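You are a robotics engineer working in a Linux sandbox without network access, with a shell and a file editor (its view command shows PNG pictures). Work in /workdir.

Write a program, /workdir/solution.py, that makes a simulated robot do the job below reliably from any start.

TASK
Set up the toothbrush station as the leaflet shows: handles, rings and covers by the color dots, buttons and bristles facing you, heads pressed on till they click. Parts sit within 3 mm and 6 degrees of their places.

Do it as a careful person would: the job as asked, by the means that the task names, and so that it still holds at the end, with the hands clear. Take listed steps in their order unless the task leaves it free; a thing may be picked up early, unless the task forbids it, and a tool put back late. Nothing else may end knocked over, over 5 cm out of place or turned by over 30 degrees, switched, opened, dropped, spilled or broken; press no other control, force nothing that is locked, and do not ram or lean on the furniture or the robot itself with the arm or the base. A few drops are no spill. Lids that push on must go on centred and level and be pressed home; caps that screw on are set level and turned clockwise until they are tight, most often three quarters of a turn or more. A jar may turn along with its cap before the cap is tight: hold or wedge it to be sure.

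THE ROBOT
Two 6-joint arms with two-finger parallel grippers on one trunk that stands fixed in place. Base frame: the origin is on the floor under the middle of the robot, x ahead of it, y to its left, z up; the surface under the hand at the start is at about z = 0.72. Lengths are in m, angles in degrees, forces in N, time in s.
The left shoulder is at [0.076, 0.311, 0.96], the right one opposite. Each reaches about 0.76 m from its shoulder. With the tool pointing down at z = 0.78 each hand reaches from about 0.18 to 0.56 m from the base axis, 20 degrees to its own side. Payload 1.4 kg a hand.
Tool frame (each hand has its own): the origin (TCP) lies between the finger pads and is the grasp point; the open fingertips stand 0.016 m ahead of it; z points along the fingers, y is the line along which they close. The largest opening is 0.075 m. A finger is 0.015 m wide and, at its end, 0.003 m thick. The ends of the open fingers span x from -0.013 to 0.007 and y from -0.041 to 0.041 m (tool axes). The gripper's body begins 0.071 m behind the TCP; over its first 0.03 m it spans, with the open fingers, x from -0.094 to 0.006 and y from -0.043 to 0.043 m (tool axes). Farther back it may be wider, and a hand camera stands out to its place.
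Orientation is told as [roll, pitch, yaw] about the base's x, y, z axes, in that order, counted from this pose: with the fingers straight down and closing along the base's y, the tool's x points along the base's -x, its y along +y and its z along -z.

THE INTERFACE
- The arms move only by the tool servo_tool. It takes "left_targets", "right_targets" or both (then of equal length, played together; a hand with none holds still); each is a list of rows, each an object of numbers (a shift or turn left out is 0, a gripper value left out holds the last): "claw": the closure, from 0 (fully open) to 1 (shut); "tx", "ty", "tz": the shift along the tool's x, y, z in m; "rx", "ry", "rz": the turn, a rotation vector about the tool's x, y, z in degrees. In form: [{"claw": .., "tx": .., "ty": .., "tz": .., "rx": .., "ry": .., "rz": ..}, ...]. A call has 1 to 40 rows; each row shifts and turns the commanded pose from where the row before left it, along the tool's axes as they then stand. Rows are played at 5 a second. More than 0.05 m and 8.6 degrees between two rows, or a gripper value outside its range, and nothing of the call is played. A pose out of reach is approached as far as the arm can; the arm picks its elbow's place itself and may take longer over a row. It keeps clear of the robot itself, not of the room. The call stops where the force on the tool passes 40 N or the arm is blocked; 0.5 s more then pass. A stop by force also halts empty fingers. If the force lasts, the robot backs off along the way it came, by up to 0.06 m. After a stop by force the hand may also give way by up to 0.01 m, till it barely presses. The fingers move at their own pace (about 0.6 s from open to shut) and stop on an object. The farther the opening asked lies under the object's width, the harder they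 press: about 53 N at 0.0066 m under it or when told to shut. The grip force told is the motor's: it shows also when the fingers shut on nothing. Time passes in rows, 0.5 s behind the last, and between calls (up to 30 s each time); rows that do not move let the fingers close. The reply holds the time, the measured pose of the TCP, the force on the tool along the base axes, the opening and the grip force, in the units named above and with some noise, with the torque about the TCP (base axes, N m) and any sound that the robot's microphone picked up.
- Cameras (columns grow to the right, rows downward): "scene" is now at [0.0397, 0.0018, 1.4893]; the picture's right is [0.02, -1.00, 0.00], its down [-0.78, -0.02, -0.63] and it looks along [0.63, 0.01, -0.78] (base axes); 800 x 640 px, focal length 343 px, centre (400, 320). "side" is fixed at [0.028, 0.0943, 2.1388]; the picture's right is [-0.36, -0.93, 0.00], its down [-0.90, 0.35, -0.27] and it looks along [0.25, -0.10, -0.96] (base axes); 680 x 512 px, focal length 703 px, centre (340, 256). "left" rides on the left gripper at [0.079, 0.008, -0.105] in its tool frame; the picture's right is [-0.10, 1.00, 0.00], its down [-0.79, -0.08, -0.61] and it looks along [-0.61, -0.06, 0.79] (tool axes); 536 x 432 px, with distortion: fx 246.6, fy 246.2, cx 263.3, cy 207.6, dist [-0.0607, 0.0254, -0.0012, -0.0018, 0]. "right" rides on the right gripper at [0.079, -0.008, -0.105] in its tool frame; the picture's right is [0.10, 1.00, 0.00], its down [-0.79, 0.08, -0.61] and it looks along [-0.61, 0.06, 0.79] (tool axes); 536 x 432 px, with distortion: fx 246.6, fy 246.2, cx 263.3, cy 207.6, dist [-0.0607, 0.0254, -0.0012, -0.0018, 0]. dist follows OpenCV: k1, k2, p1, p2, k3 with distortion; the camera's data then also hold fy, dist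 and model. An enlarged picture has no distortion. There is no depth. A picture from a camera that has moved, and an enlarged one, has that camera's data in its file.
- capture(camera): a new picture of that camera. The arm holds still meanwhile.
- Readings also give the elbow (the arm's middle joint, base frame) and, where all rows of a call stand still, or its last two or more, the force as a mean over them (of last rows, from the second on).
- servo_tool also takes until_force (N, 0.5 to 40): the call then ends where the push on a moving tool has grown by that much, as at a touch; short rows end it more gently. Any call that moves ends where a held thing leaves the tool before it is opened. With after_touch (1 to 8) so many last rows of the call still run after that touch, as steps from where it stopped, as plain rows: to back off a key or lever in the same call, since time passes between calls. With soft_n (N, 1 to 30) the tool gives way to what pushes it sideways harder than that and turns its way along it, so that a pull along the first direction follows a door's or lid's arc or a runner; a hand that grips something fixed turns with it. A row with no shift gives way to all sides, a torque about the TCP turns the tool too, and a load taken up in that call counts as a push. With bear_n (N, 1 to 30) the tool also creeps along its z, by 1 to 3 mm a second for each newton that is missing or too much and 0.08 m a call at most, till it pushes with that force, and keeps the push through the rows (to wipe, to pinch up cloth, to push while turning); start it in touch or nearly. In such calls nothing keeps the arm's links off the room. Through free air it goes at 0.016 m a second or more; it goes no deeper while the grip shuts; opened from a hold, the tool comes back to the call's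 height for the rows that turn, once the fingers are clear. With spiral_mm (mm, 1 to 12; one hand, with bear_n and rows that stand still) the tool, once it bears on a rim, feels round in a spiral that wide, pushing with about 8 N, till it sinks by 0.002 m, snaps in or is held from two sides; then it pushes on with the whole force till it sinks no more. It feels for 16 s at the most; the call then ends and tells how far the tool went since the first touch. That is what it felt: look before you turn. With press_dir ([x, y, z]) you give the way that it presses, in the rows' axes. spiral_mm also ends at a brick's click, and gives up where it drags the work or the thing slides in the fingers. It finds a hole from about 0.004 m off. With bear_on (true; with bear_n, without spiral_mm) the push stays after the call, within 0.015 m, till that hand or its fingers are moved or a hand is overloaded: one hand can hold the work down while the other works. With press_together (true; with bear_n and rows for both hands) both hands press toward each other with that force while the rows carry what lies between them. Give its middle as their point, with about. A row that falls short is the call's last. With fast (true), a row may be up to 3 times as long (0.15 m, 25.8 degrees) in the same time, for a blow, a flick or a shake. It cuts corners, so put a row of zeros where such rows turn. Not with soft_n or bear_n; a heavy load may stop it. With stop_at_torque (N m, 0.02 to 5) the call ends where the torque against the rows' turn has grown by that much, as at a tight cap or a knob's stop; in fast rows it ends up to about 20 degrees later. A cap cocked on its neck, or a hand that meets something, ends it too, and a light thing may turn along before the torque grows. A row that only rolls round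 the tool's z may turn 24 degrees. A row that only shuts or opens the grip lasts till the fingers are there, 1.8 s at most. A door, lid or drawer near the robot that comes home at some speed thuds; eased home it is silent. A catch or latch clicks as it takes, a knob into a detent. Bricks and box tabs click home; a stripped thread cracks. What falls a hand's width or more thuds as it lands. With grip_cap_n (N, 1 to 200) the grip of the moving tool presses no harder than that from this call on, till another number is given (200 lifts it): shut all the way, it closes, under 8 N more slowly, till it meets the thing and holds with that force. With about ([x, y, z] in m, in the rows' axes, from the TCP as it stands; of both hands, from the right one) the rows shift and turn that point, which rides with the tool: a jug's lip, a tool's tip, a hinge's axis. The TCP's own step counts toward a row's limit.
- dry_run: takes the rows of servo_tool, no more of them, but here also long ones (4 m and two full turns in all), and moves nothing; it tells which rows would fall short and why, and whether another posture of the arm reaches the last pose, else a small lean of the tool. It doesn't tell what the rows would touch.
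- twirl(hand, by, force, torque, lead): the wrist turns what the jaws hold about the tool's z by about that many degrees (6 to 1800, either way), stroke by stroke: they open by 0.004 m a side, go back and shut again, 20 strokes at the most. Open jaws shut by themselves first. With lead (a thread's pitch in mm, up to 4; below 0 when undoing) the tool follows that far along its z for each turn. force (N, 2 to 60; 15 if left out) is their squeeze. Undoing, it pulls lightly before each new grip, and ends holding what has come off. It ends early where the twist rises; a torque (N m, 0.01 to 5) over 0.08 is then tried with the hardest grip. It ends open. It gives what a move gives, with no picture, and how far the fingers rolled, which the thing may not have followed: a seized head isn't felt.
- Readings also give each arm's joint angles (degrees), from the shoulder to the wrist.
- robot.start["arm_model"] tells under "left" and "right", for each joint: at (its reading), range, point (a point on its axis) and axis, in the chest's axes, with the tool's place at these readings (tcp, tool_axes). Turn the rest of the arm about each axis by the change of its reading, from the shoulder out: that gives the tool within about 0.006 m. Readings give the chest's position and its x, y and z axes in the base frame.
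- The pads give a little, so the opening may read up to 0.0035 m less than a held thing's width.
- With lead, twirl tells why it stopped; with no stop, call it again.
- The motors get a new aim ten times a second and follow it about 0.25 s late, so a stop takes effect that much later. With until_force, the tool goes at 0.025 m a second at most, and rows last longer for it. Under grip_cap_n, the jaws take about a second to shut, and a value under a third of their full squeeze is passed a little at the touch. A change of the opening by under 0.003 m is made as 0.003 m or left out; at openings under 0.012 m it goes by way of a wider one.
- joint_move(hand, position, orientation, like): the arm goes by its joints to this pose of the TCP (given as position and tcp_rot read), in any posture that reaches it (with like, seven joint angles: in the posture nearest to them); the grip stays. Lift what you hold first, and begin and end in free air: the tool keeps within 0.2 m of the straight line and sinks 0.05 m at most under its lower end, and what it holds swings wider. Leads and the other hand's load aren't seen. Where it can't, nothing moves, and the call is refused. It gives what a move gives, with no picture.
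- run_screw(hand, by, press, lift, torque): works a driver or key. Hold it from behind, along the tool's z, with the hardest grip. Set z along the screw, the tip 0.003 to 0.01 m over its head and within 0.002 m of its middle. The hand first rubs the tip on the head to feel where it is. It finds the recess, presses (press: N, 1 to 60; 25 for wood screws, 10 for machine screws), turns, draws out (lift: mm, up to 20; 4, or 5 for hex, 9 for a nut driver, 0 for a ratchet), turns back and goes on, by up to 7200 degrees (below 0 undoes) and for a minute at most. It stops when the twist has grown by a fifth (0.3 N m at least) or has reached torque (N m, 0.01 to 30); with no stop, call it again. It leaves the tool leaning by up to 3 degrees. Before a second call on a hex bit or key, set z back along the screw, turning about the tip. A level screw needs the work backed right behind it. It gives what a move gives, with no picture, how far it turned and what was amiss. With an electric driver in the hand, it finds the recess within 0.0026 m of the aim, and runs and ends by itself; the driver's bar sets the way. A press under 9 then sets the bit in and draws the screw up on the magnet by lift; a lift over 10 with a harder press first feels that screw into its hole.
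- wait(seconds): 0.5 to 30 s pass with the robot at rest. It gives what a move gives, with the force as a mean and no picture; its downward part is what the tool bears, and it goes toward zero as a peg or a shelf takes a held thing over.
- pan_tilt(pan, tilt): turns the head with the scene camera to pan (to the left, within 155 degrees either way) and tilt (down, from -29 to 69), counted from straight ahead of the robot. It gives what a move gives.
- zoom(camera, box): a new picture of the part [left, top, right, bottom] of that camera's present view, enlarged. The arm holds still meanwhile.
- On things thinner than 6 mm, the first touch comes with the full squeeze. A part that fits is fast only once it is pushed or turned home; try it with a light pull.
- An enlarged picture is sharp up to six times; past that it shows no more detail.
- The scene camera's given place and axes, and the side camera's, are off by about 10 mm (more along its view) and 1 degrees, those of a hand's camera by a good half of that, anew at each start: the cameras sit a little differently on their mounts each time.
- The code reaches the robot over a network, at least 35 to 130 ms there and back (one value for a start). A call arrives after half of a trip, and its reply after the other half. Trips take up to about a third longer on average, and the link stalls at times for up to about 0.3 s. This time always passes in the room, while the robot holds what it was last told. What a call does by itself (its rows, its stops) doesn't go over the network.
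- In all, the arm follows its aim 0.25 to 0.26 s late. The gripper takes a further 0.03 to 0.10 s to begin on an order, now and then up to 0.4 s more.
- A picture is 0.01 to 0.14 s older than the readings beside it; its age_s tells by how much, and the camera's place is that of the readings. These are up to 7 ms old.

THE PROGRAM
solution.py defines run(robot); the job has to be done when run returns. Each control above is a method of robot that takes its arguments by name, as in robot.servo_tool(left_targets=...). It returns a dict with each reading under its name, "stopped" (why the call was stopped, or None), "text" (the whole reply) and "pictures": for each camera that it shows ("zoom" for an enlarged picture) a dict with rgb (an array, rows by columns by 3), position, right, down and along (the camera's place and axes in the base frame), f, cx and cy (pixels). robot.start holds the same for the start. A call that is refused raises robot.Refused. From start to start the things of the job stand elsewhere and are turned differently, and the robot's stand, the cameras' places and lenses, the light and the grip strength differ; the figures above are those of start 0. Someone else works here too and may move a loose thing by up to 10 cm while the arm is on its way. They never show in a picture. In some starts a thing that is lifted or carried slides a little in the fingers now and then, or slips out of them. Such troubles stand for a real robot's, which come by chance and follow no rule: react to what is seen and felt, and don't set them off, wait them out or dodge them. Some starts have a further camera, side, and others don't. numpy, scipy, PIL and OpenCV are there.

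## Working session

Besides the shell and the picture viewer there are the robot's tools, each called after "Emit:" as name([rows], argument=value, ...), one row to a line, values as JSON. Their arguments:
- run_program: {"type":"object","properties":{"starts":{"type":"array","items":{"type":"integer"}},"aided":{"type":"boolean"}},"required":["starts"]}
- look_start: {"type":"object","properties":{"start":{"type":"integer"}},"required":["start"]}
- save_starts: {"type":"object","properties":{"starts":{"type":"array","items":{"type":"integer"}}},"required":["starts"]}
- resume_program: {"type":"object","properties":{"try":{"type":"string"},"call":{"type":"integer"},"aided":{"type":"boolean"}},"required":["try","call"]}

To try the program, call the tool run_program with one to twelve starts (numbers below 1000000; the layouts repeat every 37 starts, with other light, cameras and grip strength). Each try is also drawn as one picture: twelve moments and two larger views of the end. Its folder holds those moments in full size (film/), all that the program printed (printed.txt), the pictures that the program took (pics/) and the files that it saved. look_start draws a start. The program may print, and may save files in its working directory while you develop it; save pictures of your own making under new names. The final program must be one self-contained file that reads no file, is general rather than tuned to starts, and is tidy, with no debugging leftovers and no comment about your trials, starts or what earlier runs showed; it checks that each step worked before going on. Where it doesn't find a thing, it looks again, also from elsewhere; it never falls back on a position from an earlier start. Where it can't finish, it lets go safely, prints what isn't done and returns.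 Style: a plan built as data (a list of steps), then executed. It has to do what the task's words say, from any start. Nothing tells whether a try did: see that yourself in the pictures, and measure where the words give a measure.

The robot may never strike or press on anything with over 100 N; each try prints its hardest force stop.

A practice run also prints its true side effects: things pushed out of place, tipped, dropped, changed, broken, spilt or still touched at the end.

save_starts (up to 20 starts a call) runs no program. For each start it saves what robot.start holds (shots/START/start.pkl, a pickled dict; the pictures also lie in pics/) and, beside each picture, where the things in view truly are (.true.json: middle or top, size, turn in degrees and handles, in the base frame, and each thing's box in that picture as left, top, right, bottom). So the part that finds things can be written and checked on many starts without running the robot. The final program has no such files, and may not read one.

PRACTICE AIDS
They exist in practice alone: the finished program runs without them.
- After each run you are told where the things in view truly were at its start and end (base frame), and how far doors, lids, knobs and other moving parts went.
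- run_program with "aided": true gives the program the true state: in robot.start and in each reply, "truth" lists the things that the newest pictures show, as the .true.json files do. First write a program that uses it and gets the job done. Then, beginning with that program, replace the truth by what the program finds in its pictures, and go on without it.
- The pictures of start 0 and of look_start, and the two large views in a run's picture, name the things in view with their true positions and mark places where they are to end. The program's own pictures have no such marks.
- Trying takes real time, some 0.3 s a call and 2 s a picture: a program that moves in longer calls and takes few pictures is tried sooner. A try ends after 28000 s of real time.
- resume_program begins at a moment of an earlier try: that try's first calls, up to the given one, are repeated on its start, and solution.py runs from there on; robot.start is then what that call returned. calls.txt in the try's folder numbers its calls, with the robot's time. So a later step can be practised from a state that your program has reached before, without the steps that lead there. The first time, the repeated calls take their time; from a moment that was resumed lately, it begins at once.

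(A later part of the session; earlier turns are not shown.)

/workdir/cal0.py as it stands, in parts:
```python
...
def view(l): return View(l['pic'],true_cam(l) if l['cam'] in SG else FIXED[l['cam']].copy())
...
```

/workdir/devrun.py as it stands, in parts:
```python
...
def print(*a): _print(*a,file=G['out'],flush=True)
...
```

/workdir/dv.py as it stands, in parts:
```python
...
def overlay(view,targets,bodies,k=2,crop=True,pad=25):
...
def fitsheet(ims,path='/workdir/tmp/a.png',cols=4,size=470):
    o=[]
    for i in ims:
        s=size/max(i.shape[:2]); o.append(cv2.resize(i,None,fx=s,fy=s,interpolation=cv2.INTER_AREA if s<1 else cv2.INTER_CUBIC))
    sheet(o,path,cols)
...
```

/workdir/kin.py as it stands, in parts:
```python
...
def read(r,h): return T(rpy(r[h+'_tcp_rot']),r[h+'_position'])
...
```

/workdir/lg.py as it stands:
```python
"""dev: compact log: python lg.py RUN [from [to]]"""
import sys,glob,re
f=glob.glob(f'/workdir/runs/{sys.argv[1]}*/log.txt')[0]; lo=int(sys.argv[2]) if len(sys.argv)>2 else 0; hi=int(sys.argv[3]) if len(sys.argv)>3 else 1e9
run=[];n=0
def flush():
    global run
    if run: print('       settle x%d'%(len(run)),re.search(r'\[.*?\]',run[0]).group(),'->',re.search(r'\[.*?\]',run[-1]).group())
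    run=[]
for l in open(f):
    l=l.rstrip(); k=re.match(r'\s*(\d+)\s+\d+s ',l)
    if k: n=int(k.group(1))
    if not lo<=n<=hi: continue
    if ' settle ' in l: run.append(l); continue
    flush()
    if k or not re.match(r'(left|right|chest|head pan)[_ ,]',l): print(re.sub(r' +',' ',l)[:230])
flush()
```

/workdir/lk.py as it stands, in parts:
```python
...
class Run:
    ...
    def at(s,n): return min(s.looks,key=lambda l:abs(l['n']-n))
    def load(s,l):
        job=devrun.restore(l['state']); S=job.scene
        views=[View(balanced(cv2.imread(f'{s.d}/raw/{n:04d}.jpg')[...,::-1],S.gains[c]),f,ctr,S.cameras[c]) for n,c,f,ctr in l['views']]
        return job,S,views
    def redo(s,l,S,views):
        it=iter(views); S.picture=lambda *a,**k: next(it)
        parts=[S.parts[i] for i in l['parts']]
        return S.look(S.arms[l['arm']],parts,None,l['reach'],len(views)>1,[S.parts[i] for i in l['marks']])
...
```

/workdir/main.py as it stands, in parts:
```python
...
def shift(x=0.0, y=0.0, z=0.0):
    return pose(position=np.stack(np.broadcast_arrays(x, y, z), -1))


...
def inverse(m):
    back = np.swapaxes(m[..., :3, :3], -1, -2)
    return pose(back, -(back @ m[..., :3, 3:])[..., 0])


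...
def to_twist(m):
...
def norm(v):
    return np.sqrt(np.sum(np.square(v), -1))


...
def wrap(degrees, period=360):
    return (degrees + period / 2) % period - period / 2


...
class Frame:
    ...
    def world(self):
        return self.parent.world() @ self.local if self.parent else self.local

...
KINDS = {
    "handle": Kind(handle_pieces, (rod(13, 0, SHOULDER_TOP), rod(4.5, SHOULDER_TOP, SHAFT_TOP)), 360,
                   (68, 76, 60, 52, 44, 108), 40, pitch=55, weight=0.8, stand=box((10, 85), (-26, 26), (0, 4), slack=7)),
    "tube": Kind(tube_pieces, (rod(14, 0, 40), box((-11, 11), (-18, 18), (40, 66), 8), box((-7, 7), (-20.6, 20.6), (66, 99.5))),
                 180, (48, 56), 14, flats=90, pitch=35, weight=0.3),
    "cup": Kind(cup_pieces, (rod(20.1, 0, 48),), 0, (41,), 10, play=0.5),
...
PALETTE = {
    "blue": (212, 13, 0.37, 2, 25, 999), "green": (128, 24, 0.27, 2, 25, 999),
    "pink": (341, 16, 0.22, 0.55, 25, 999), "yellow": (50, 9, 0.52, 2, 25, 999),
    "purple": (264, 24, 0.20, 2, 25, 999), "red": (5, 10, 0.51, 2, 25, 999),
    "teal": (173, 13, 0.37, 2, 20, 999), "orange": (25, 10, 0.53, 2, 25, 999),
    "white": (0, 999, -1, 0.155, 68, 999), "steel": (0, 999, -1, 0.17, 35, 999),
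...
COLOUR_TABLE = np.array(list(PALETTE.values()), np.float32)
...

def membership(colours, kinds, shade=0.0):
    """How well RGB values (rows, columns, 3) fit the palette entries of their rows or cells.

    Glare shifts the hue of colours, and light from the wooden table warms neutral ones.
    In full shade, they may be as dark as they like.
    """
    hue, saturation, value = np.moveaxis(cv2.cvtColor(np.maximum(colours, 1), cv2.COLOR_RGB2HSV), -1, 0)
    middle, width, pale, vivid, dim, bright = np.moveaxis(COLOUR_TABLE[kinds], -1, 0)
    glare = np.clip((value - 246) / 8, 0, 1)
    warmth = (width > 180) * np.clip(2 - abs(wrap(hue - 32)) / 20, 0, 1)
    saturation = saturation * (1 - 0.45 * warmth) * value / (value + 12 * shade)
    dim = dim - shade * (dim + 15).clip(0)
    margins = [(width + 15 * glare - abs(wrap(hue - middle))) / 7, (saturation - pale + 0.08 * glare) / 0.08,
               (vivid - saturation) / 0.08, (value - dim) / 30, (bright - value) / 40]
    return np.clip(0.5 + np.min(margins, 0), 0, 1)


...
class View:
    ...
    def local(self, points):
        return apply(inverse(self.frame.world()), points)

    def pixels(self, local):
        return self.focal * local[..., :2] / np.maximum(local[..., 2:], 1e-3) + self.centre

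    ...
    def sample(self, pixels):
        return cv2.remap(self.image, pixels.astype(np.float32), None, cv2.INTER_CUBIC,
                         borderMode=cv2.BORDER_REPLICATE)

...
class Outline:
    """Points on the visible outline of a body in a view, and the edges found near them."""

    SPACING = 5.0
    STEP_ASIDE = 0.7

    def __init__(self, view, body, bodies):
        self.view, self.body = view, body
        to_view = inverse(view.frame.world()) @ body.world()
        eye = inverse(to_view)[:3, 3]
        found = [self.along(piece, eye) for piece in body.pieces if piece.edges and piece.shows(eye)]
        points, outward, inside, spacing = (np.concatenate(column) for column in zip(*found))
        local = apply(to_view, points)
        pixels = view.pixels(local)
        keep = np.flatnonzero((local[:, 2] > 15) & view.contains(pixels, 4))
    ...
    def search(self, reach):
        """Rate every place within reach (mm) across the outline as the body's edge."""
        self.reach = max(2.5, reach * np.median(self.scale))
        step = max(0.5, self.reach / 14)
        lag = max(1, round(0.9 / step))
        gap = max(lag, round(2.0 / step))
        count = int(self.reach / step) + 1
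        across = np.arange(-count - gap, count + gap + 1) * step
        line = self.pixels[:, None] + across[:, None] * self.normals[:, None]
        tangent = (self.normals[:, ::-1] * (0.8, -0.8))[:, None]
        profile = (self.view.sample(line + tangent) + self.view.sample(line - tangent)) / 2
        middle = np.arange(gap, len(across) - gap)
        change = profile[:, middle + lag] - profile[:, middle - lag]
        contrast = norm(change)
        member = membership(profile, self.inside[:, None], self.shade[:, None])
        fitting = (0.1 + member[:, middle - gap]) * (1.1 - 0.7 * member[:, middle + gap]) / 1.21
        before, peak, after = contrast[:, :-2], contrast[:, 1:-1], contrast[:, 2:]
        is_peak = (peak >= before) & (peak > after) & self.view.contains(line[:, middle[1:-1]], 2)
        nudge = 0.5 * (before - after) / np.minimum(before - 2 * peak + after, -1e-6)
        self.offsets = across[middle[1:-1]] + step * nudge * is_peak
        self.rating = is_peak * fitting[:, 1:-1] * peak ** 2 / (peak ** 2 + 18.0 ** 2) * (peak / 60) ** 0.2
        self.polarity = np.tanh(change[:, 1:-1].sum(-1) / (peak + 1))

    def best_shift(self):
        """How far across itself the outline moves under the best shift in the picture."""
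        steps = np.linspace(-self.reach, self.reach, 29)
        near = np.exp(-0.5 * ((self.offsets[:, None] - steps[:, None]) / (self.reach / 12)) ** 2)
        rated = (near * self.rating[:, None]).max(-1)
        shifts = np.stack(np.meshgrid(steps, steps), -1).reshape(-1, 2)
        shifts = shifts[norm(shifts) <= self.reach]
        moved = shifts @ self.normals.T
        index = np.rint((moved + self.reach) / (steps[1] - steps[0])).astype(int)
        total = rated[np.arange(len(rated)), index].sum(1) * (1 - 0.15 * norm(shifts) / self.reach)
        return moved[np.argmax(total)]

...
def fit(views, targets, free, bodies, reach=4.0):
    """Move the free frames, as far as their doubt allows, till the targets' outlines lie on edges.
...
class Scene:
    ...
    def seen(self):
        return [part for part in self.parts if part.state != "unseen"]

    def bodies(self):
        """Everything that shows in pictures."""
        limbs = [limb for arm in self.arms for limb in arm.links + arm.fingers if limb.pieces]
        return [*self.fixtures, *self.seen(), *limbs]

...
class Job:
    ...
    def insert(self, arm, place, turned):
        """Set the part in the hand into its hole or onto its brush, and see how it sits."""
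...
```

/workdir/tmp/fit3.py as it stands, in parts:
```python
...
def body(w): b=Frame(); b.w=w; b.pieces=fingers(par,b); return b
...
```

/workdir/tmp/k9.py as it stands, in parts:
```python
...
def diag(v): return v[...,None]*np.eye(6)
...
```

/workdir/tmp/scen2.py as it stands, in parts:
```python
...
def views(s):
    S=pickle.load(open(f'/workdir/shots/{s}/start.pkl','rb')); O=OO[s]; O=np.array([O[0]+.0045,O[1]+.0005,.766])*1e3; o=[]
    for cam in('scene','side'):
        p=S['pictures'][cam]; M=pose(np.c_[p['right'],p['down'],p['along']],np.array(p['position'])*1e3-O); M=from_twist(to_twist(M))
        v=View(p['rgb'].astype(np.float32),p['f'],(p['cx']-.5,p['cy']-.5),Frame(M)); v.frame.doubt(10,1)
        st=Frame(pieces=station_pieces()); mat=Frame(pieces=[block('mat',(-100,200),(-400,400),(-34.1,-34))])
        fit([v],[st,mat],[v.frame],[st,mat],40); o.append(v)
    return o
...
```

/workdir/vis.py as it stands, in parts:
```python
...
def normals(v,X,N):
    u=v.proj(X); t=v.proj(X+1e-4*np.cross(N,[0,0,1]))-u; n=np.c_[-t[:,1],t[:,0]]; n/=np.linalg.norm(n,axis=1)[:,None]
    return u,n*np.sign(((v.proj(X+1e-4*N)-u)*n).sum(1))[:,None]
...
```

View /workdir/tmp/a.png

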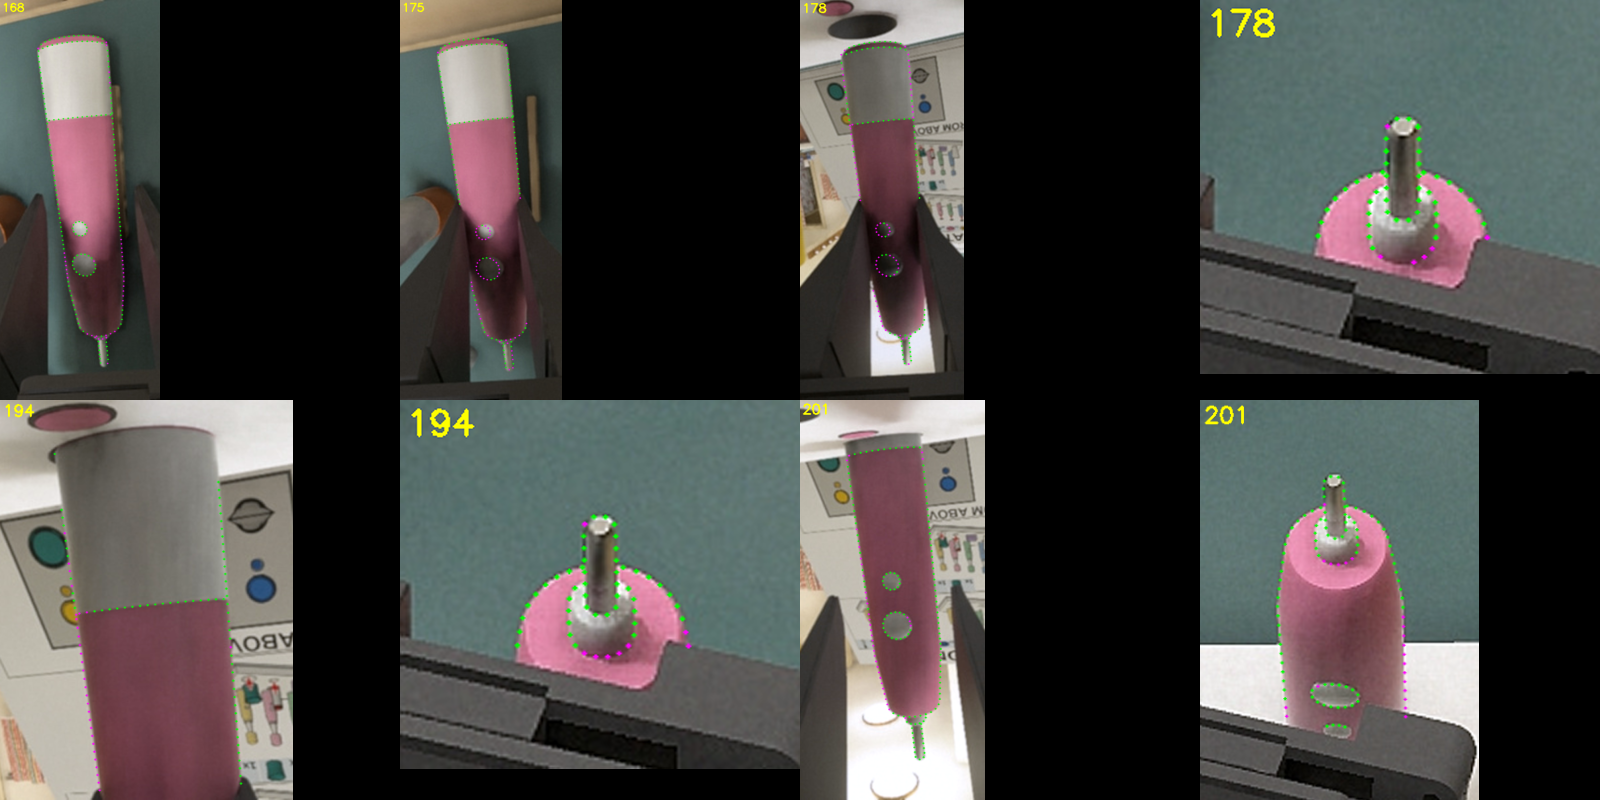

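```bash
cd /workdir && cp main.py tmp/main_old.py && python - <<'EOF'
import re
p='src/35_colour.py'; s=open(p).read()
s=s.replace('"blue": (212, 13, 0.37, 2, 25, 999), "green": (128, 24, 0.27, 2, 25, 999),','"blue": (212, 13, 0.37, 2, 25, 999), "green": (125, 26, 0.27, 2, 25, 999),')
s=s.replace('"purple": (264, 24, 0.20, 2, 25, 999)','"purple": (279, 38, 0.20, 2, 25, 999)').replace('"teal": (173, 13, 0.37, 2, 20, 999)','"teal": (169, 17, 0.37, 2, 20, 999)')
s=s.replace('''def membership(colours, kinds, shade=0.0):''','''def membership(colours, kinds, shade=0.0, sheen=0.0):''')
s=s.replace('''    In full shade, they may be as dark as they like.
''','''    In full shade, they may be as dark as they like; with sheen, they may be paler and further off.
''')
s=s.replace('''    margins = [(width + 15 * glare - abs(wrap(hue - middle))) / 7, (saturation - pale + 0.08 * glare) / 0.08,
               (vivid - saturation) / 0.08, (value - dim) / 30, (bright - value) / 40]
    return np.clip(0.5 + np.min(margins, 0), 0, 1)
''','''    margins = [(width + 15 * glare + 20 * sheen - abs(wrap(hue - middle))) / 7,
               (saturation - pale * (1 - 0.4 * sheen) + 0.08 * glare) / 0.08,
               (vivid + 0.1 * sheen - saturation) / 0.08, (value - dim) / 30, (bright - value) / 40]
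    return np.clip(0.5 + np.min(margins, 0), 0, 1)


def unlikeness(colours, kinds):
    """How far RGB values lie from their palette entries in the plane of hue and saturation."""
    hue, saturation, value = np.moveaxis(cv2.cvtColor(np.maximum(colours, 1), cv2.COLOR_RGB2HSV), -1, 0)
    middle, width, pale, *_ = np.moveaxis(COLOUR_TABLE[kinds], -1, 0)
    typical = (width < 180) * (pale + 0.25) * np.exp(1j * np.radians(middle))
    return abs(saturation * value / (value + 10) * np.exp(1j * np.radians(hue)) - typical)
''')
open(p,'w').write(s)
p='src/40_fitting.py'; s=open(p).read()
old=s[s.index("        count = int(self.reach / step) + 1\n"):s.index("        before, peak, after = contrast")]
new='''        depth = max(gap, round(self.SHEEN_DEPTH * np.median(self.scale) / step))
        count = int(self.reach / step) + 1
        across = np.arange(-count - depth, count + gap + 1) * step
        line = self.pixels[:, None] + across[:, None] * self.normals[:, None]
        tangent = (self.normals[:, ::-1] * (0.8, -0.8))[:, None]
        profile = (self.view.sample(line + tangent) + self.view.sample(line - tangent)) / 2
        middle = np.arange(depth, len(across) - gap)
        change = profile[:, middle + lag] - profile[:, middle - lag]
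        contrast = norm(change)
        fitting = self.colour_fit(profile, middle - depth, middle - gap, middle + gap)
'''
s=s.replace(old,new).replace("    STEP_ASIDE = 0.7\n","    STEP_ASIDE = 0.7\n    SHEEN_DEPTH = 1.8\n")
s=s.replace('''    def best_shift(self):''','''    def colour_fit(self, profile, deep, inner, outer):
        """How well the colours on both sides speak for an edge of the body.

        Glossy sides fade to grey at the outline; there it is enough that the colour changes the right way.
        """
        kinds, shade = self.inside[:, None], self.shade[:, None]
        member, unlike = membership(profile, kinds, shade), unlikeness(profile, kinds)
        plain = (0.1 + member[:, inner]) * (1.1 - 0.7 * member[:, outer]) / 1.21
        trend = np.clip((unlike[:, outer] - unlike[:, inner]) / 0.08, 0, 1)
        return np.maximum(plain, trend * (0.15 + 0.55 * membership(profile[:, deep], kinds, shade, 1.0)))

    def best_shift(self):''')
open(p,'w').write(s)
EOF
python build.py && cat > tmp/bench.py <<'EOF'
"""replays looks of runs; prints share statistics by sort, for true and for false poses"""
import sys; sys.path.insert(0,'/workdir')
from lk import *
out=[]; rng=np.random.default_rng(0)
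for name in sys.argv[2:]:
    R=Run(name); seen={}
    for l in R.looks:
        if l['kind']!='look': continue
        sort=list(KINDS)[0]; job,S,views=R.load(l); P=[S.parts[i] for i in l['parts']]; p=P[0]; arm=S.arms[l['arm']]; marks=[S.parts[i] for i in l['marks']]
        k=seen[p.sort]=seen.get(p.sort,0)+1
        if p.sort in('handle','ring','head','cover') and k%3 and not (name[-1]=='7' and 730<l['n']<770): continue
        keep=[(f,f.local,f.covariance) for f in (arm.tool,*P)]
        sh=fit(views,[S.station,*P,*marks],[arm.tool,*P],S.bodies(),l['reach']); W=p.world().copy()
        for f,a,b in keep: f.local,f.covariance=a,b
        a=rng.uniform(0,6.28); p.local=p.local@shift(22*np.cos(a),22*np.sin(a),rng.uniform(-10,10))
        neg=fit(views[:1],[p],[p],S.bodies(),4)[p]
        out.append((name,l['n'],p.sort,p.state,*sh[p],W,neg))
pickle.dump(out,open(f'/workdir/tmp/bench_{sys.argv[1]}.pkl','wb'))
ref={o[:2]:o for o in pickle.load(open('/workdir/tmp/bench_a.pkl','rb'))[0]}
for s in KINDS:
    O=[o for o in out if o[2]==s]; v=np.array([o[4] for o in O]); n=np.array([o[7][0] for o in O if o[7][1]>30])
    d=np.array([norm((o[6]-ref[o[:2]][6])[:3,3]) for o in O if o[:2] in ref])
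    print(s,len(v),np.percentile(v,[0,5,25,50,75]).round(2),'neg',np.percentile(n,[50,90,100]).round(2),'moved',np.percentile(d,[50,90,100]).round(2) if len(d) else '',[(o[0][-1],o[1],round(float(o[4]),2)) for o in O if o[4]<.5][:8])
EOF
time python tmp/bench.py b 017_start0 017_start5 017_start7
```

```text
handle 39 [0.75 0.8  0.87 0.91 0.95] neg [0.12 0.27 0.38] moved [0.07 0.26 0.79] []
tube 25 [0.24 0.37 0.58 0.63 0.69] neg [0.09 0.22 0.31] moved [0.15 1.   2.37] [('5', 906, 0.24), ('5', 911, 0.34), ('7', 894, 0.5)]
cup 54 [0.12 0.62 0.84 0.87 0.9 ] neg [0.08 0.24 0.56] moved [0.48 1.88 4.69] [('5', 962, 0.43), ('7', 963, 0.12), ('7', 990, 0.21)]
floss 21 [0.   0.07 0.72 0.82 0.91] neg [0.02 0.12 0.38] moved [0.25 1.51 5.93] [('5', 734, 0.0), ('5', 790, 0.07), ('5', 822, 0.22), ('5', 834, 0.11)]
timer 14 [0.53 0.56 0.72 0.75 0.77] neg [0.13 0.18 0.21] moved [0.11 0.51 0.52] []
cover 36 [0.63 0.64 0.74 0.84 0.97] neg [0.08 0.17 0.36] moved [0.06 0.76 3.09] []
head 30 [0.55 0.63 0.77 0.83 0.88] neg [0.18 0.33 0.43] moved [0.05 0.33 0.58] []
ring 29 [0.02 0.64 0.84 0.88 0.94] neg [0.07 0.17 0.43] moved [0.07 0.17 0.25] [('0', 232, 0.02)]
real	1m48.142s
user	1m28.403s
sys	0m1.137s
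```

```bash
cd /workdir && python lk.py 017_start7 4 370 732 963f 990f 894 && cp tmp/a.png tmp/b.png && python lk.py 017_start0 4 370 232b 232 764 800 && cp tmp/a.png tmp/c.png && python lk.py 017_start5 4 370 962f 175 178 && cat > tmp/stack.py <<'EOF'
import cv2,numpy as np,sys
I=[cv2.imread(f'/workdir/tmp/{n}.png') for n in sys.argv[1:]]; w=max(x.shape[1] for x in I)
cv2.imwrite('/workdir/tmp/a.png',np.vstack([np.pad(x,((0,0),(0,w-x.shape[1]),(0,0))) for x in I]))
EOF
python tmp/stack.py b c a
```

```text
732 the blue cover share 0.63 [-0.   0.   1.1  1.  -0.  -0. ]
963 the cup share 0.88 [ 1.6 10.1  0.7 -0.6  0.3  0. ]
990 the cup share 0.54 [ 1.9  0.8 -0.5 -2.5 -1.7  0. ]
894 the tube share 0.50 [ 0.8 -0.8 -0.1 -0.5 -0.3  0.1]
232 the green ring share 0.00 [0. 0. 0. 0. 0. 0.]
764 the cup share 0.86 [-0.4 -0.4  0.  -0.1  0.4 -0. ]
800 the cup share 0.95 [-0.3 -0.5  0.1  0.  -0.  -0.2]
962 the cup share 0.43 [ 0.1  0.3  0.2  0.2  0.1 -0. ]
175 the pink handle share 0.79 [-1.8 -0.6  1.5 -1.1 -0.1 -0.2]
178 the pink handle share 0.82 [ 1.   0.6  0.   0.6 -0.5 -0.1]
```

View /workdir/tmp/a.png

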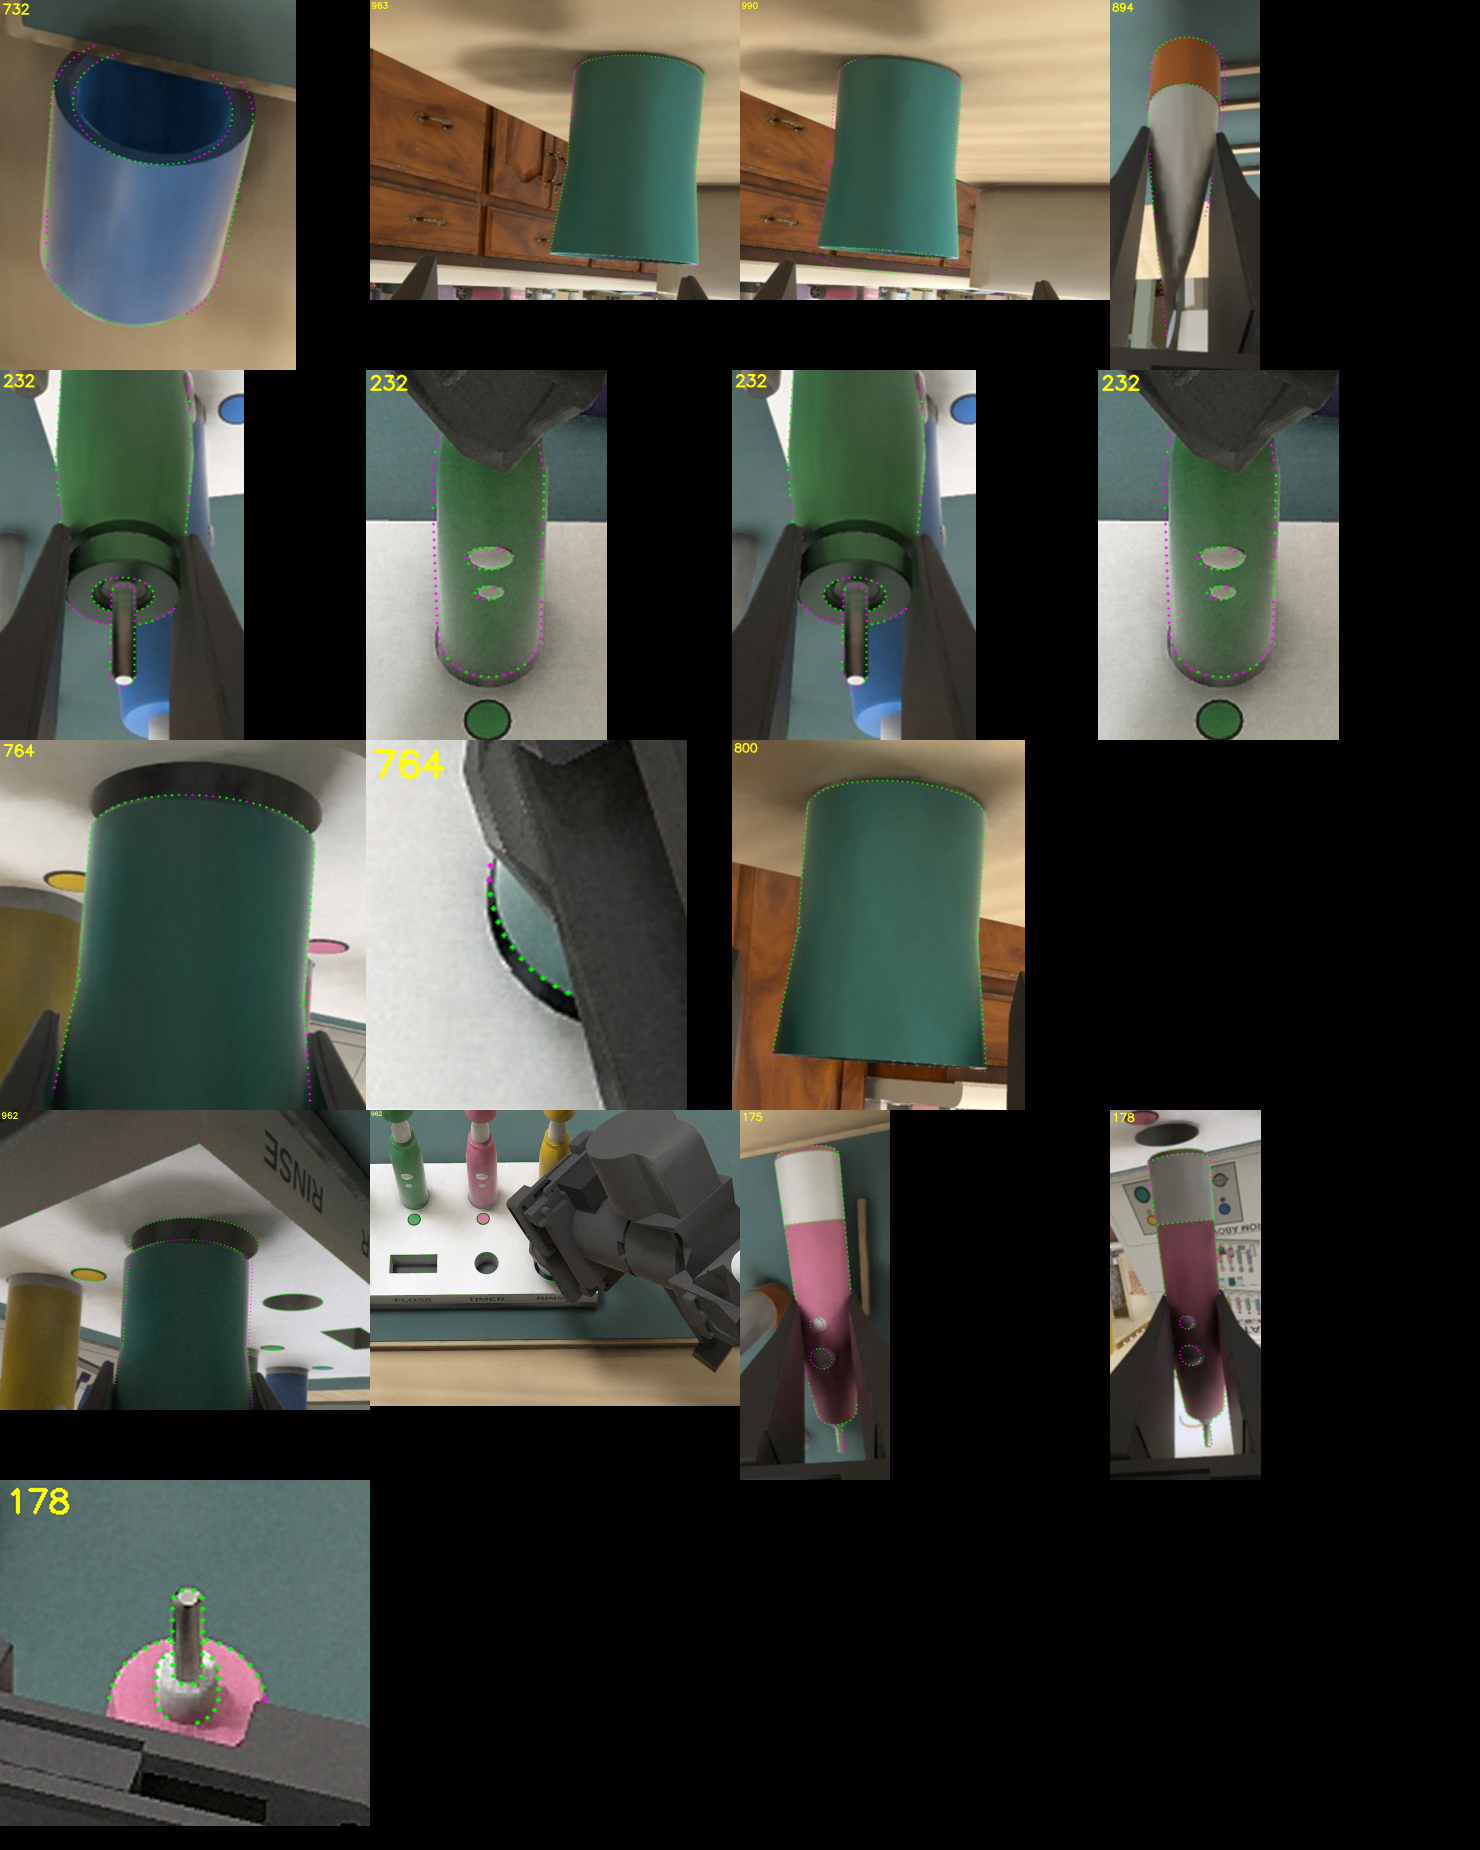

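```bash
cd /workdir && python lg.py 017_start0 222 238 | cut -c1-220; cat > tmp/dbg.py <<'EOF'
import sys; sys.path.insert(0,'/workdir')
from lk import *
R=Run(sys.argv[1]); l=R.at(int(sys.argv[2])); job,S,views=R.load(l)
def note(tag,*a):
    if tag=='look':
        views,targets,bodies,shares,free,before=a
        print([(str(b)[:18] if isinstance(b,Part) else 'st',round(s,2),round(L)) for b,(s,L) in shares.items()],[to_twist(inverse(b[0])@fr.local).round(1) for fr,b in zip(free,before)]); print('  prior sd',[np.sqrt(np.diag(b[1])).round(1) for b in before])
        ims.append(overlay(views[0],[t for t in targets if isinstance(t,Part)],bodies))
m.note=note; ims=[]; print(l['reach']); R.redo(l,S,views); fitsheet(ims,size=500)
EOF
python tmp/dbg.py 017_start0 232
```

```text
       settle x4 [0.3 -0.4 -0.2 0.0 0.2 -0.0] -> [0.5 0.3 -0.7 -0.1 0.1 0.0]
 227 297s look st 1.00/769 green ring 0.74/52 green handle 0.41/290 | tool [0.1 0.1 -0.4 -0.0 0.0 -0.0] green ring [0.0 -0.0 -0.0 -0.1 0.0 0.0] green handle [-0.0 -0.0 0.0 0.0 0.0 -0.0]
       settle x1 [0.2 0.6 -0.6 -0.1 0.1 0.0] -> [0.2 0.6 -0.6 -0.1 0.1 0.0]
 227 297s lined up green ring [0.5 0.1 2.4 -0.1 0.2 0.5]
 232 302s look st 1.00/756 green ring 0.55/39 green handle 0.45/264 | tool [-0.3 -0.1 0.1 -0.0 -0.0 -0.1] green ring [0.1 -0.0 0.0 -0.0 -0.3 -0.0] green handle [0.1 -0.1 0.2 0.3 -0.1 0.1]
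 232 302s lowered green ring [1.1 -0.0 -5.6 0.6 1.0 0.6]
 238 307s look st 0.99/811 green ring 0.75/52 green handle 0.43/280 | tool [0.2 0.4 -0.2 0.0 0.1 0.0] green ring [1.1 0.4 -0.4 0.0 0.2 -0.0] green handle [0.0 -0.0 -0.1 -0.0 0.0 0.1]
 238 307s placed green ring [-0.2 1.2 -0.4 -0.1 0.2 75.6]
 truth green name ring 238 [0.437, 0.011, 0.865] -15.0 0
 238 307s == saved yellow ring
4.6
[('st', np.float64(1.0), 756), ('the green ring', np.float64(0.02), 25), ('the green handle', np.float64(0.66), 273)] [array([-0.2, -0.2,  0.1, -0.1, -0. , -0.1]), array([-0.,  0., -0., -0.,  0.,  0.]), array([ 0.1, -0.1,  0.3,  0.4, -0.1,  0. ])]
  prior sd [array([0.9, 0.9, 0.7, 0.2, 0.2, 0.2]), array([1.3, 0.3, 1. , 0.8, 1.9, 0. ]), array([0.2, 0.2, 0.2, 0.2, 0.2, 0.6])]
[('st', np.float64(1.0), 756), ('the green ring', np.float64(0.29), 33), ('the green handle', np.float64(0.69), 275)] [array([-0.4, -0. ,  0. , -0. ,  0. , -0.1]), array([-1.7,  0.1, -2.2, -0. , -0.2, -0. ]), array([ 0.1, -0. ,  0.6,  0.6, -0.2,  0.2])]
  prior sd [array([0.9, 0.9, 0.7, 0.2, 0.2, 0.2]), array([1.3, 0.3, 1. , 0.8, 1.9, 0. ]), array([0.2, 0.2, 0.2, 0.2, 0.2, 0.6])]
```

```bash
cd /workdir && sed -n 108,162p src/10_geometry.py; cat src/25_solids.py; grep -h " parts " runs/017_start[0157]/log.txt | cut -c1-420; cat tmp/ps.py | head -60
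```

```text
# ---------------------------------------------------------------- arm kinematics

SIDES = {"left": 1, "right": -1}
SHOULDER = np.array([60.0, 300.0, 960.0])
SHOULDER_OFFSET, UPPER_ARM, FOREARM, ELBOW_OFFSET, WRIST = 20.0, 264.0, 245.0, 60.0, 74.4
TOOL = np.array([44.0, 0.0, 165.9])
JOINT_RANGE = np.array([[-148, 173], [-88, 118], [2, 175], [-88, 88], [2, 178], [-118, 118]])
FINGERS_DOWN = turn(Y, 180)


def link_poses(side, joints):
    """Poses of the six links and the tool in the robot's base frame."""
    q = np.moveaxis(np.asarray(joints, float), -1, 0)
    links = [shift(*SHOULDER * (1, side, 1)) @ turn(Z, -side * q[0])]
    for step in (shift(x=SHOULDER_OFFSET) @ turn(Y, q[1]),
                 shift(z=UPPER_ARM) @ turn(Y, q[2]),
                 shift(-ELBOW_OFFSET, 0, FOREARM) @ turn(Y, q[3]),
                 shift(z=WRIST) @ turn(X, -side * (q[4] - 90)),
                 turn(Z, -side * q[5]),
                 shift(*TOOL)):
        links.append(links[-1] @ step)
    return links


def solve_joints(side, tool):
    """Joint angles for tool poses in the base frame; NaN where the arm is too short."""
    wrist = apply(tool, -TOOL) - SHOULDER * (1, side, 1)
    yaw = np.arctan2(wrist[..., 1], wrist[..., 0])
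    r = turn(Z, -np.degrees(yaw)) @ tool
    sway = np.arcsin(np.clip(-r[..., 1, 2], -1, 1))
    pitch = np.arctan2(r[..., 0, 2], r[..., 2, 2]) % (2 * np.pi)
    roll = np.arctan2(r[..., 1, 0], r[..., 1, 1])
    out = norm(wrist[..., :2]) - SHOULDER_OFFSET - WRIST * np.sin(pitch)
    up = wrist[..., 2] - WRIST * np.cos(pitch)
    forearm = np.hypot(FOREARM, ELBOW_OFFSET)
    cosine = (out ** 2 + up ** 2 - UPPER_ARM ** 2 - forearm ** 2) / (2 * UPPER_ARM * forearm)
    bend = np.where(abs(cosine) <= 1, np.arccos(np.clip(cosine, -1, 1)), np.nan)
    lift = np.arctan2(out, up) - np.arctan2(forearm * np.sin(bend), UPPER_ARM + forearm * np.cos(bend))
    elbow = bend + np.arctan2(ELBOW_OFFSET, FOREARM)
    return np.degrees(np.stack([-side * yaw, lift, elbow, pitch - lift - elbow,
                                np.pi / 2 - side * sway, -side * roll], -1))


def joint_margin(joints):
    """Degrees left to the nearest joint limit."""
    margin = np.minimum(joints - JOINT_RANGE[:, 0], JOINT_RANGE[:, 1] - joints).min(-1)
    return np.nan_to_num(margin, nan=-99.0)


def aimed(heading=0.0, pitch=0.0, roll=0.0):
    """Tool orientation: fingers down, then leaned by pitch toward the heading."""
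    return turn(Z, heading) @ turn(Y, np.negative(pitch)) @ FINGERS_DOWN @ turn(Z, roll)


# ---------------------------------------------------------------- models for keeping clear

FAR = 40.0


@dataclass
class Solid:
    """A box with rounded upright edges.  Slack says how much nearer than usual one may come."""

    at: np.ndarray
    half: np.ndarray
    rounding: float = 0.0
    slack: float = 0.0

    def moved(self, by):
        return Solid(by @ self.at, self.half, self.rounding, self.slack)

    def distance(self, points):
        over = abs((points - self.at[:3, 3]) @ self.at[:3, :3]) - self.half
        x, y, z = over[..., 0] + self.rounding, over[..., 1] + self.rounding, over[..., 2]
        flat = np.hypot(np.maximum(x, 0), np.maximum(y, 0)) + np.minimum(np.maximum(x, y), 0) - self.rounding
        return np.hypot(np.maximum(flat, 0), np.maximum(z, 0)) + np.minimum(np.maximum(flat, z), 0)

    def balls(self):
        """Balls (x, y, z, radius) that stand in for the solid when it is carried."""
        radius = self.half.min()
        spans = [np.linspace(radius - half, half - radius, 1 + int(np.ceil(3 * (half - radius) / max(radius, 4))))
                 for half in self.half]
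        core = corners(*spans)
        rim = circle(1, 0, 12)[:, :2] * self.half[:2] if self.rounding else corners((-1, 1), (-1, 0, 1), (0,))[:, :2] * self.half[:2]
        ends = np.vstack([np.c_[rim, np.full(len(rim), z)] for z in (-self.half[2], self.half[2])])
        return np.c_[apply(self.at, np.vstack([core, ends])), np.r_[np.full(len(core), radius), np.zeros(len(ends))]]


def box(xs, ys, zs, rounding=0.0, slack=0.0):
    spans = np.array([xs, ys, zs], float)
    return Solid(pose(position=spans.mean(1)), abs(spans[:, 1] - spans[:, 0]) / 2, rounding, slack)


def rod(radius, low, high, slack=0.0):
    return box((-radius, radius), (-radius, radius), (low, high), radius, slack)


def ball_row(start, end, radius, gap=None):
    count = 1 + int(np.ceil(norm(np.subtract(end, start)) / (gap or radius)))
    return np.c_[np.linspace(start, end, count), np.full(count, radius)]


def in_bunches(balls, size=8):
    """Balls grouped with their neighbours, so that most can be ruled out at once."""
    if len(balls) <= size:
        return np.resize(balls, (1, size, 4))
    ordered = balls[np.argsort(balls[:, np.argmax(np.ptp(balls[:, :3], axis=0))])]
    half = size * max(1, round(len(balls) / size / 2))
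    return np.vstack([in_bunches(ordered[:half], size), in_bunches(ordered[half:], size)])


def clearance(placed, solids):
    """Least gap, up to FAR, between the solids and bunches of balls, for each of their poses.

    placed lists pairs of poses (n, 4, 4) and the bunches (m, k, 4) that ride on them.
    """
    gap = np.full(len(placed[0][0]), FAR)
    for poses, bunches in placed:
        middles = bunches[..., :3].mean(1)
        bounds = (norm(bunches[..., :3] - middles[:, None]) + bunches[..., 3]).max(1)
        middle = middles.mean(0)
        bound = (norm(middles - middle) + bounds).max()
        centres, middles = apply(poses, middle), apply(poses, middles)
        for solid in solids:
            near = np.flatnonzero(solid.distance(centres) - bound + solid.slack < gap)
            if len(near):
                row, bunch = np.nonzero(solid.distance(middles[near]) - bounds + solid.slack < gap[near, None])
                points = apply(poses[near[row]], bunches[bunch, :, :3])
                np.minimum.at(gap, near[row], (solid.distance(points) - bunches[bunch, :, 3]).min(1) + solid.slack)
    return gap


  11     4s base [405.3 -24.3 748.7  0.0  0.0 -0.4] parts tube [-61, 211, 20]; cup [171, -113, -7]; floss [127, -1, -5]; timer [-24, -193, 5]; blue cover [165, -315, -14]; green cover [125, 311, -14]; pink cover [165, 345, -14]; yellow cover [110, -295, -14]
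  13    13s base [301.9 -19.7 758.5  0.0  0.0 -0.2] parts tube [55, 179, 20]; cup [263, -262, -18]; floss [187, -148, -5]; timer [-70, -173, 5]; blue cover [158, -351, -14]; green cover [110, 295, -14]; pink cover [127, 397, -14]; yellow cover [110, -295, -14]
  13    12s base [361.9 52.7 767.4  0.0  0.0  0.6] parts tube [-6, 224, 20]; cup [170, 37, -7]; floss [91, 79, -5]; timer [230, -96, -11] tilt 45; blue cover [196, -384, -14]; green cover [110, 295, -14]; pink cover [185, 426, -29] tilt 91; yellow cover [141, -298, -14]
  13    13s base [364.0 -78.1 746.9  0.0  0.0 -0.9] parts tube [-22, 224, 20]; cup [144, -72, -7]; floss [100, 25, -5] tilt 179; timer [-70, -165, 5]; blue cover [216, -380, -29] tilt 94; green cover [110, 295, -14]; pink cover [161, 420, -26]; yellow cover [110, -295, -14]
"""dev: planner-only simulation on true layouts (int) or synthetic ones (sN)"""
import sys,json,glob,pickle,time; sys.path.insert(0,'/workdir')
import main as m
from main import *
np.set_printoptions(suppress=True,linewidth=220,precision=0)
START=pickle.load(open('/workdir/shots/0/start.pkl','rb'))
import os; FLIP=int(os.environ.get('FLIP',0))
class Stub:
    Refused=KeyError; start=START
    def capture(s,camera): return {'pictures':{camera:START['pictures'][camera]}}
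def layout(k):
    T={}
    for f in glob.glob(f'/workdir/shots/{k}/pics/*.true.json'):
        for t in json.load(open(f))['things']: T[t['name']]=t
    g=np.array(T['green toothbrush handle']['centre'])*1e3; O=np.array([round((g[0]-.5)/50)*50+7,round((g[1]-341+20)/50)*50-20,762.])
    L={}
    for n,t in T.items():
        s=n.split()[-1].replace('case','floss')
        if s in('cover','tube','floss','timer','cup'):
            c=np.array(t['centre'])*1e3-O; L[(s,n.split()[0] if s=='cover' else None)]=(c,t['yaw']+90,t['tilt'])
    return O,L
def synthetic(seed):
    r=np.random.default_rng(seed); O,L=layout(int(r.integers(12))); O[0]=r.choice([307,357,407]); O[1]=r.choice([-70,-20,30]); return O,L
def build(O,L):
    J=Sim(Stub()); S=J.scene; S.stand_at(shift(*-O)); S.dots=dict(zip(BRUSH_COLOURS,BRUSH_PLACES)); hy=[232,180,-180,-232]
    for p in S.parts:
        p.state='loose'
        if p.sort=='handle': p.local=shift(-80,dict(green=341,pink=276,blue=-274,yellow=-340.5)[p.colour],-17)@turn(Y,90)
        elif p.sort=='ring': p.local=shift(172,dict(yellow=232,blue=180,pink=-180,green=-232)[p.colour],-22)
        elif p.sort=='head': p.local=shift(103,hy.pop(),-30)
        else:
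            c,yaw,tilt=L[(p.sort,p.colour)]
            R=turn(Z,yaw+FLIP)@turn(Y,tilt) if tilt!=45 else turn(Y,45)
            p.local=shift(*c)@R@shift(z=-p.kind.height/2)
    S.stands=[Frame(shift(*p.local[:2,3],MAT_Z),solids=[p.kind.stand]) for p in S.parts if p.kind.stand]
    for a in S.arms: J.jump(a,S.base@viewpoint(a,256,470,1010,10,0))
    return J
class Sim(Job):
    def jump(s,arm,tool): arm.joints=arm.joints_for(tool); arm.refresh()
    def travel(s,arm,tool,solids=None):
        arm.follow=lambda path,free=False: (s.jump(arm,tool),s.stats.append(len(path)))
        t=time.process_time(); Job.travel(s,arm,tool,solids); s.rt+=time.process_time()-t
    stats=[]; rt=0
    def glide(s,arm,tool,speed=0): s.jump(arm,tool)
    def pick(s,part,g):
        a=g.arm; s.park(s.scene.other(a)); a.opening=g.opening; s.travel(a,part.world()@g.hold@shift(z=-standoff(part,g.hold)-FIRST_LOOK)); s.jump(a,part.world()@g.hold)
        a.opening=g.opening-SPARE_OPENING-1.5; part.attach(a.tool); part.state,a.held,part.touched,s.misses='held',part,True,0; s.jump(a,shift(z=LIFT)@a.tool.world())
        h=g.hold
        if g.cost>6: s.out+=f" {str(part)[4:].replace(' ','_')}[{a.name[0]} {g.cost:.0f} p{pitch_of(h):.0f} s{np.degrees(np.arctan2(-h[0,1],h[1,1])):.0f}]"
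        s.worst=max(s.worst,g.cost); s.moves+=1
    def drop(s,a,place,turned):
        p=a.held; s.travel(a,shift(z=p.kind.hover)@place.pose()@turned@inverse(p.local)); s.jump(a,place.pose()@turned@inverse(p.local)); hold=inverse(p.local)
        p.attach(place.host()); a.held=None; p.state='loose'; a.opening+=11; s.jump(a,a.tool.world()@shift(z=-standoff(p,hold))); return p,hold
    def insert(s,a,place,turned):
        p,hold=s.drop(a,place,turned)
        if (not p.kind.period or abs(wrap(heading_of(turned),p.kind.period))<1) and (p.sort!='head' or can_press(hold)): p.state='placed'
        else: s.out+='~'
    def lay_down(s,a,place,turned): s.drop(a,place,turned); s.out+=f'>{place.manner[0]}{place.pose()[:2,3]}'
    def recover(s): s.out+=' TROUBLE'
if __name__=='__main__':
```

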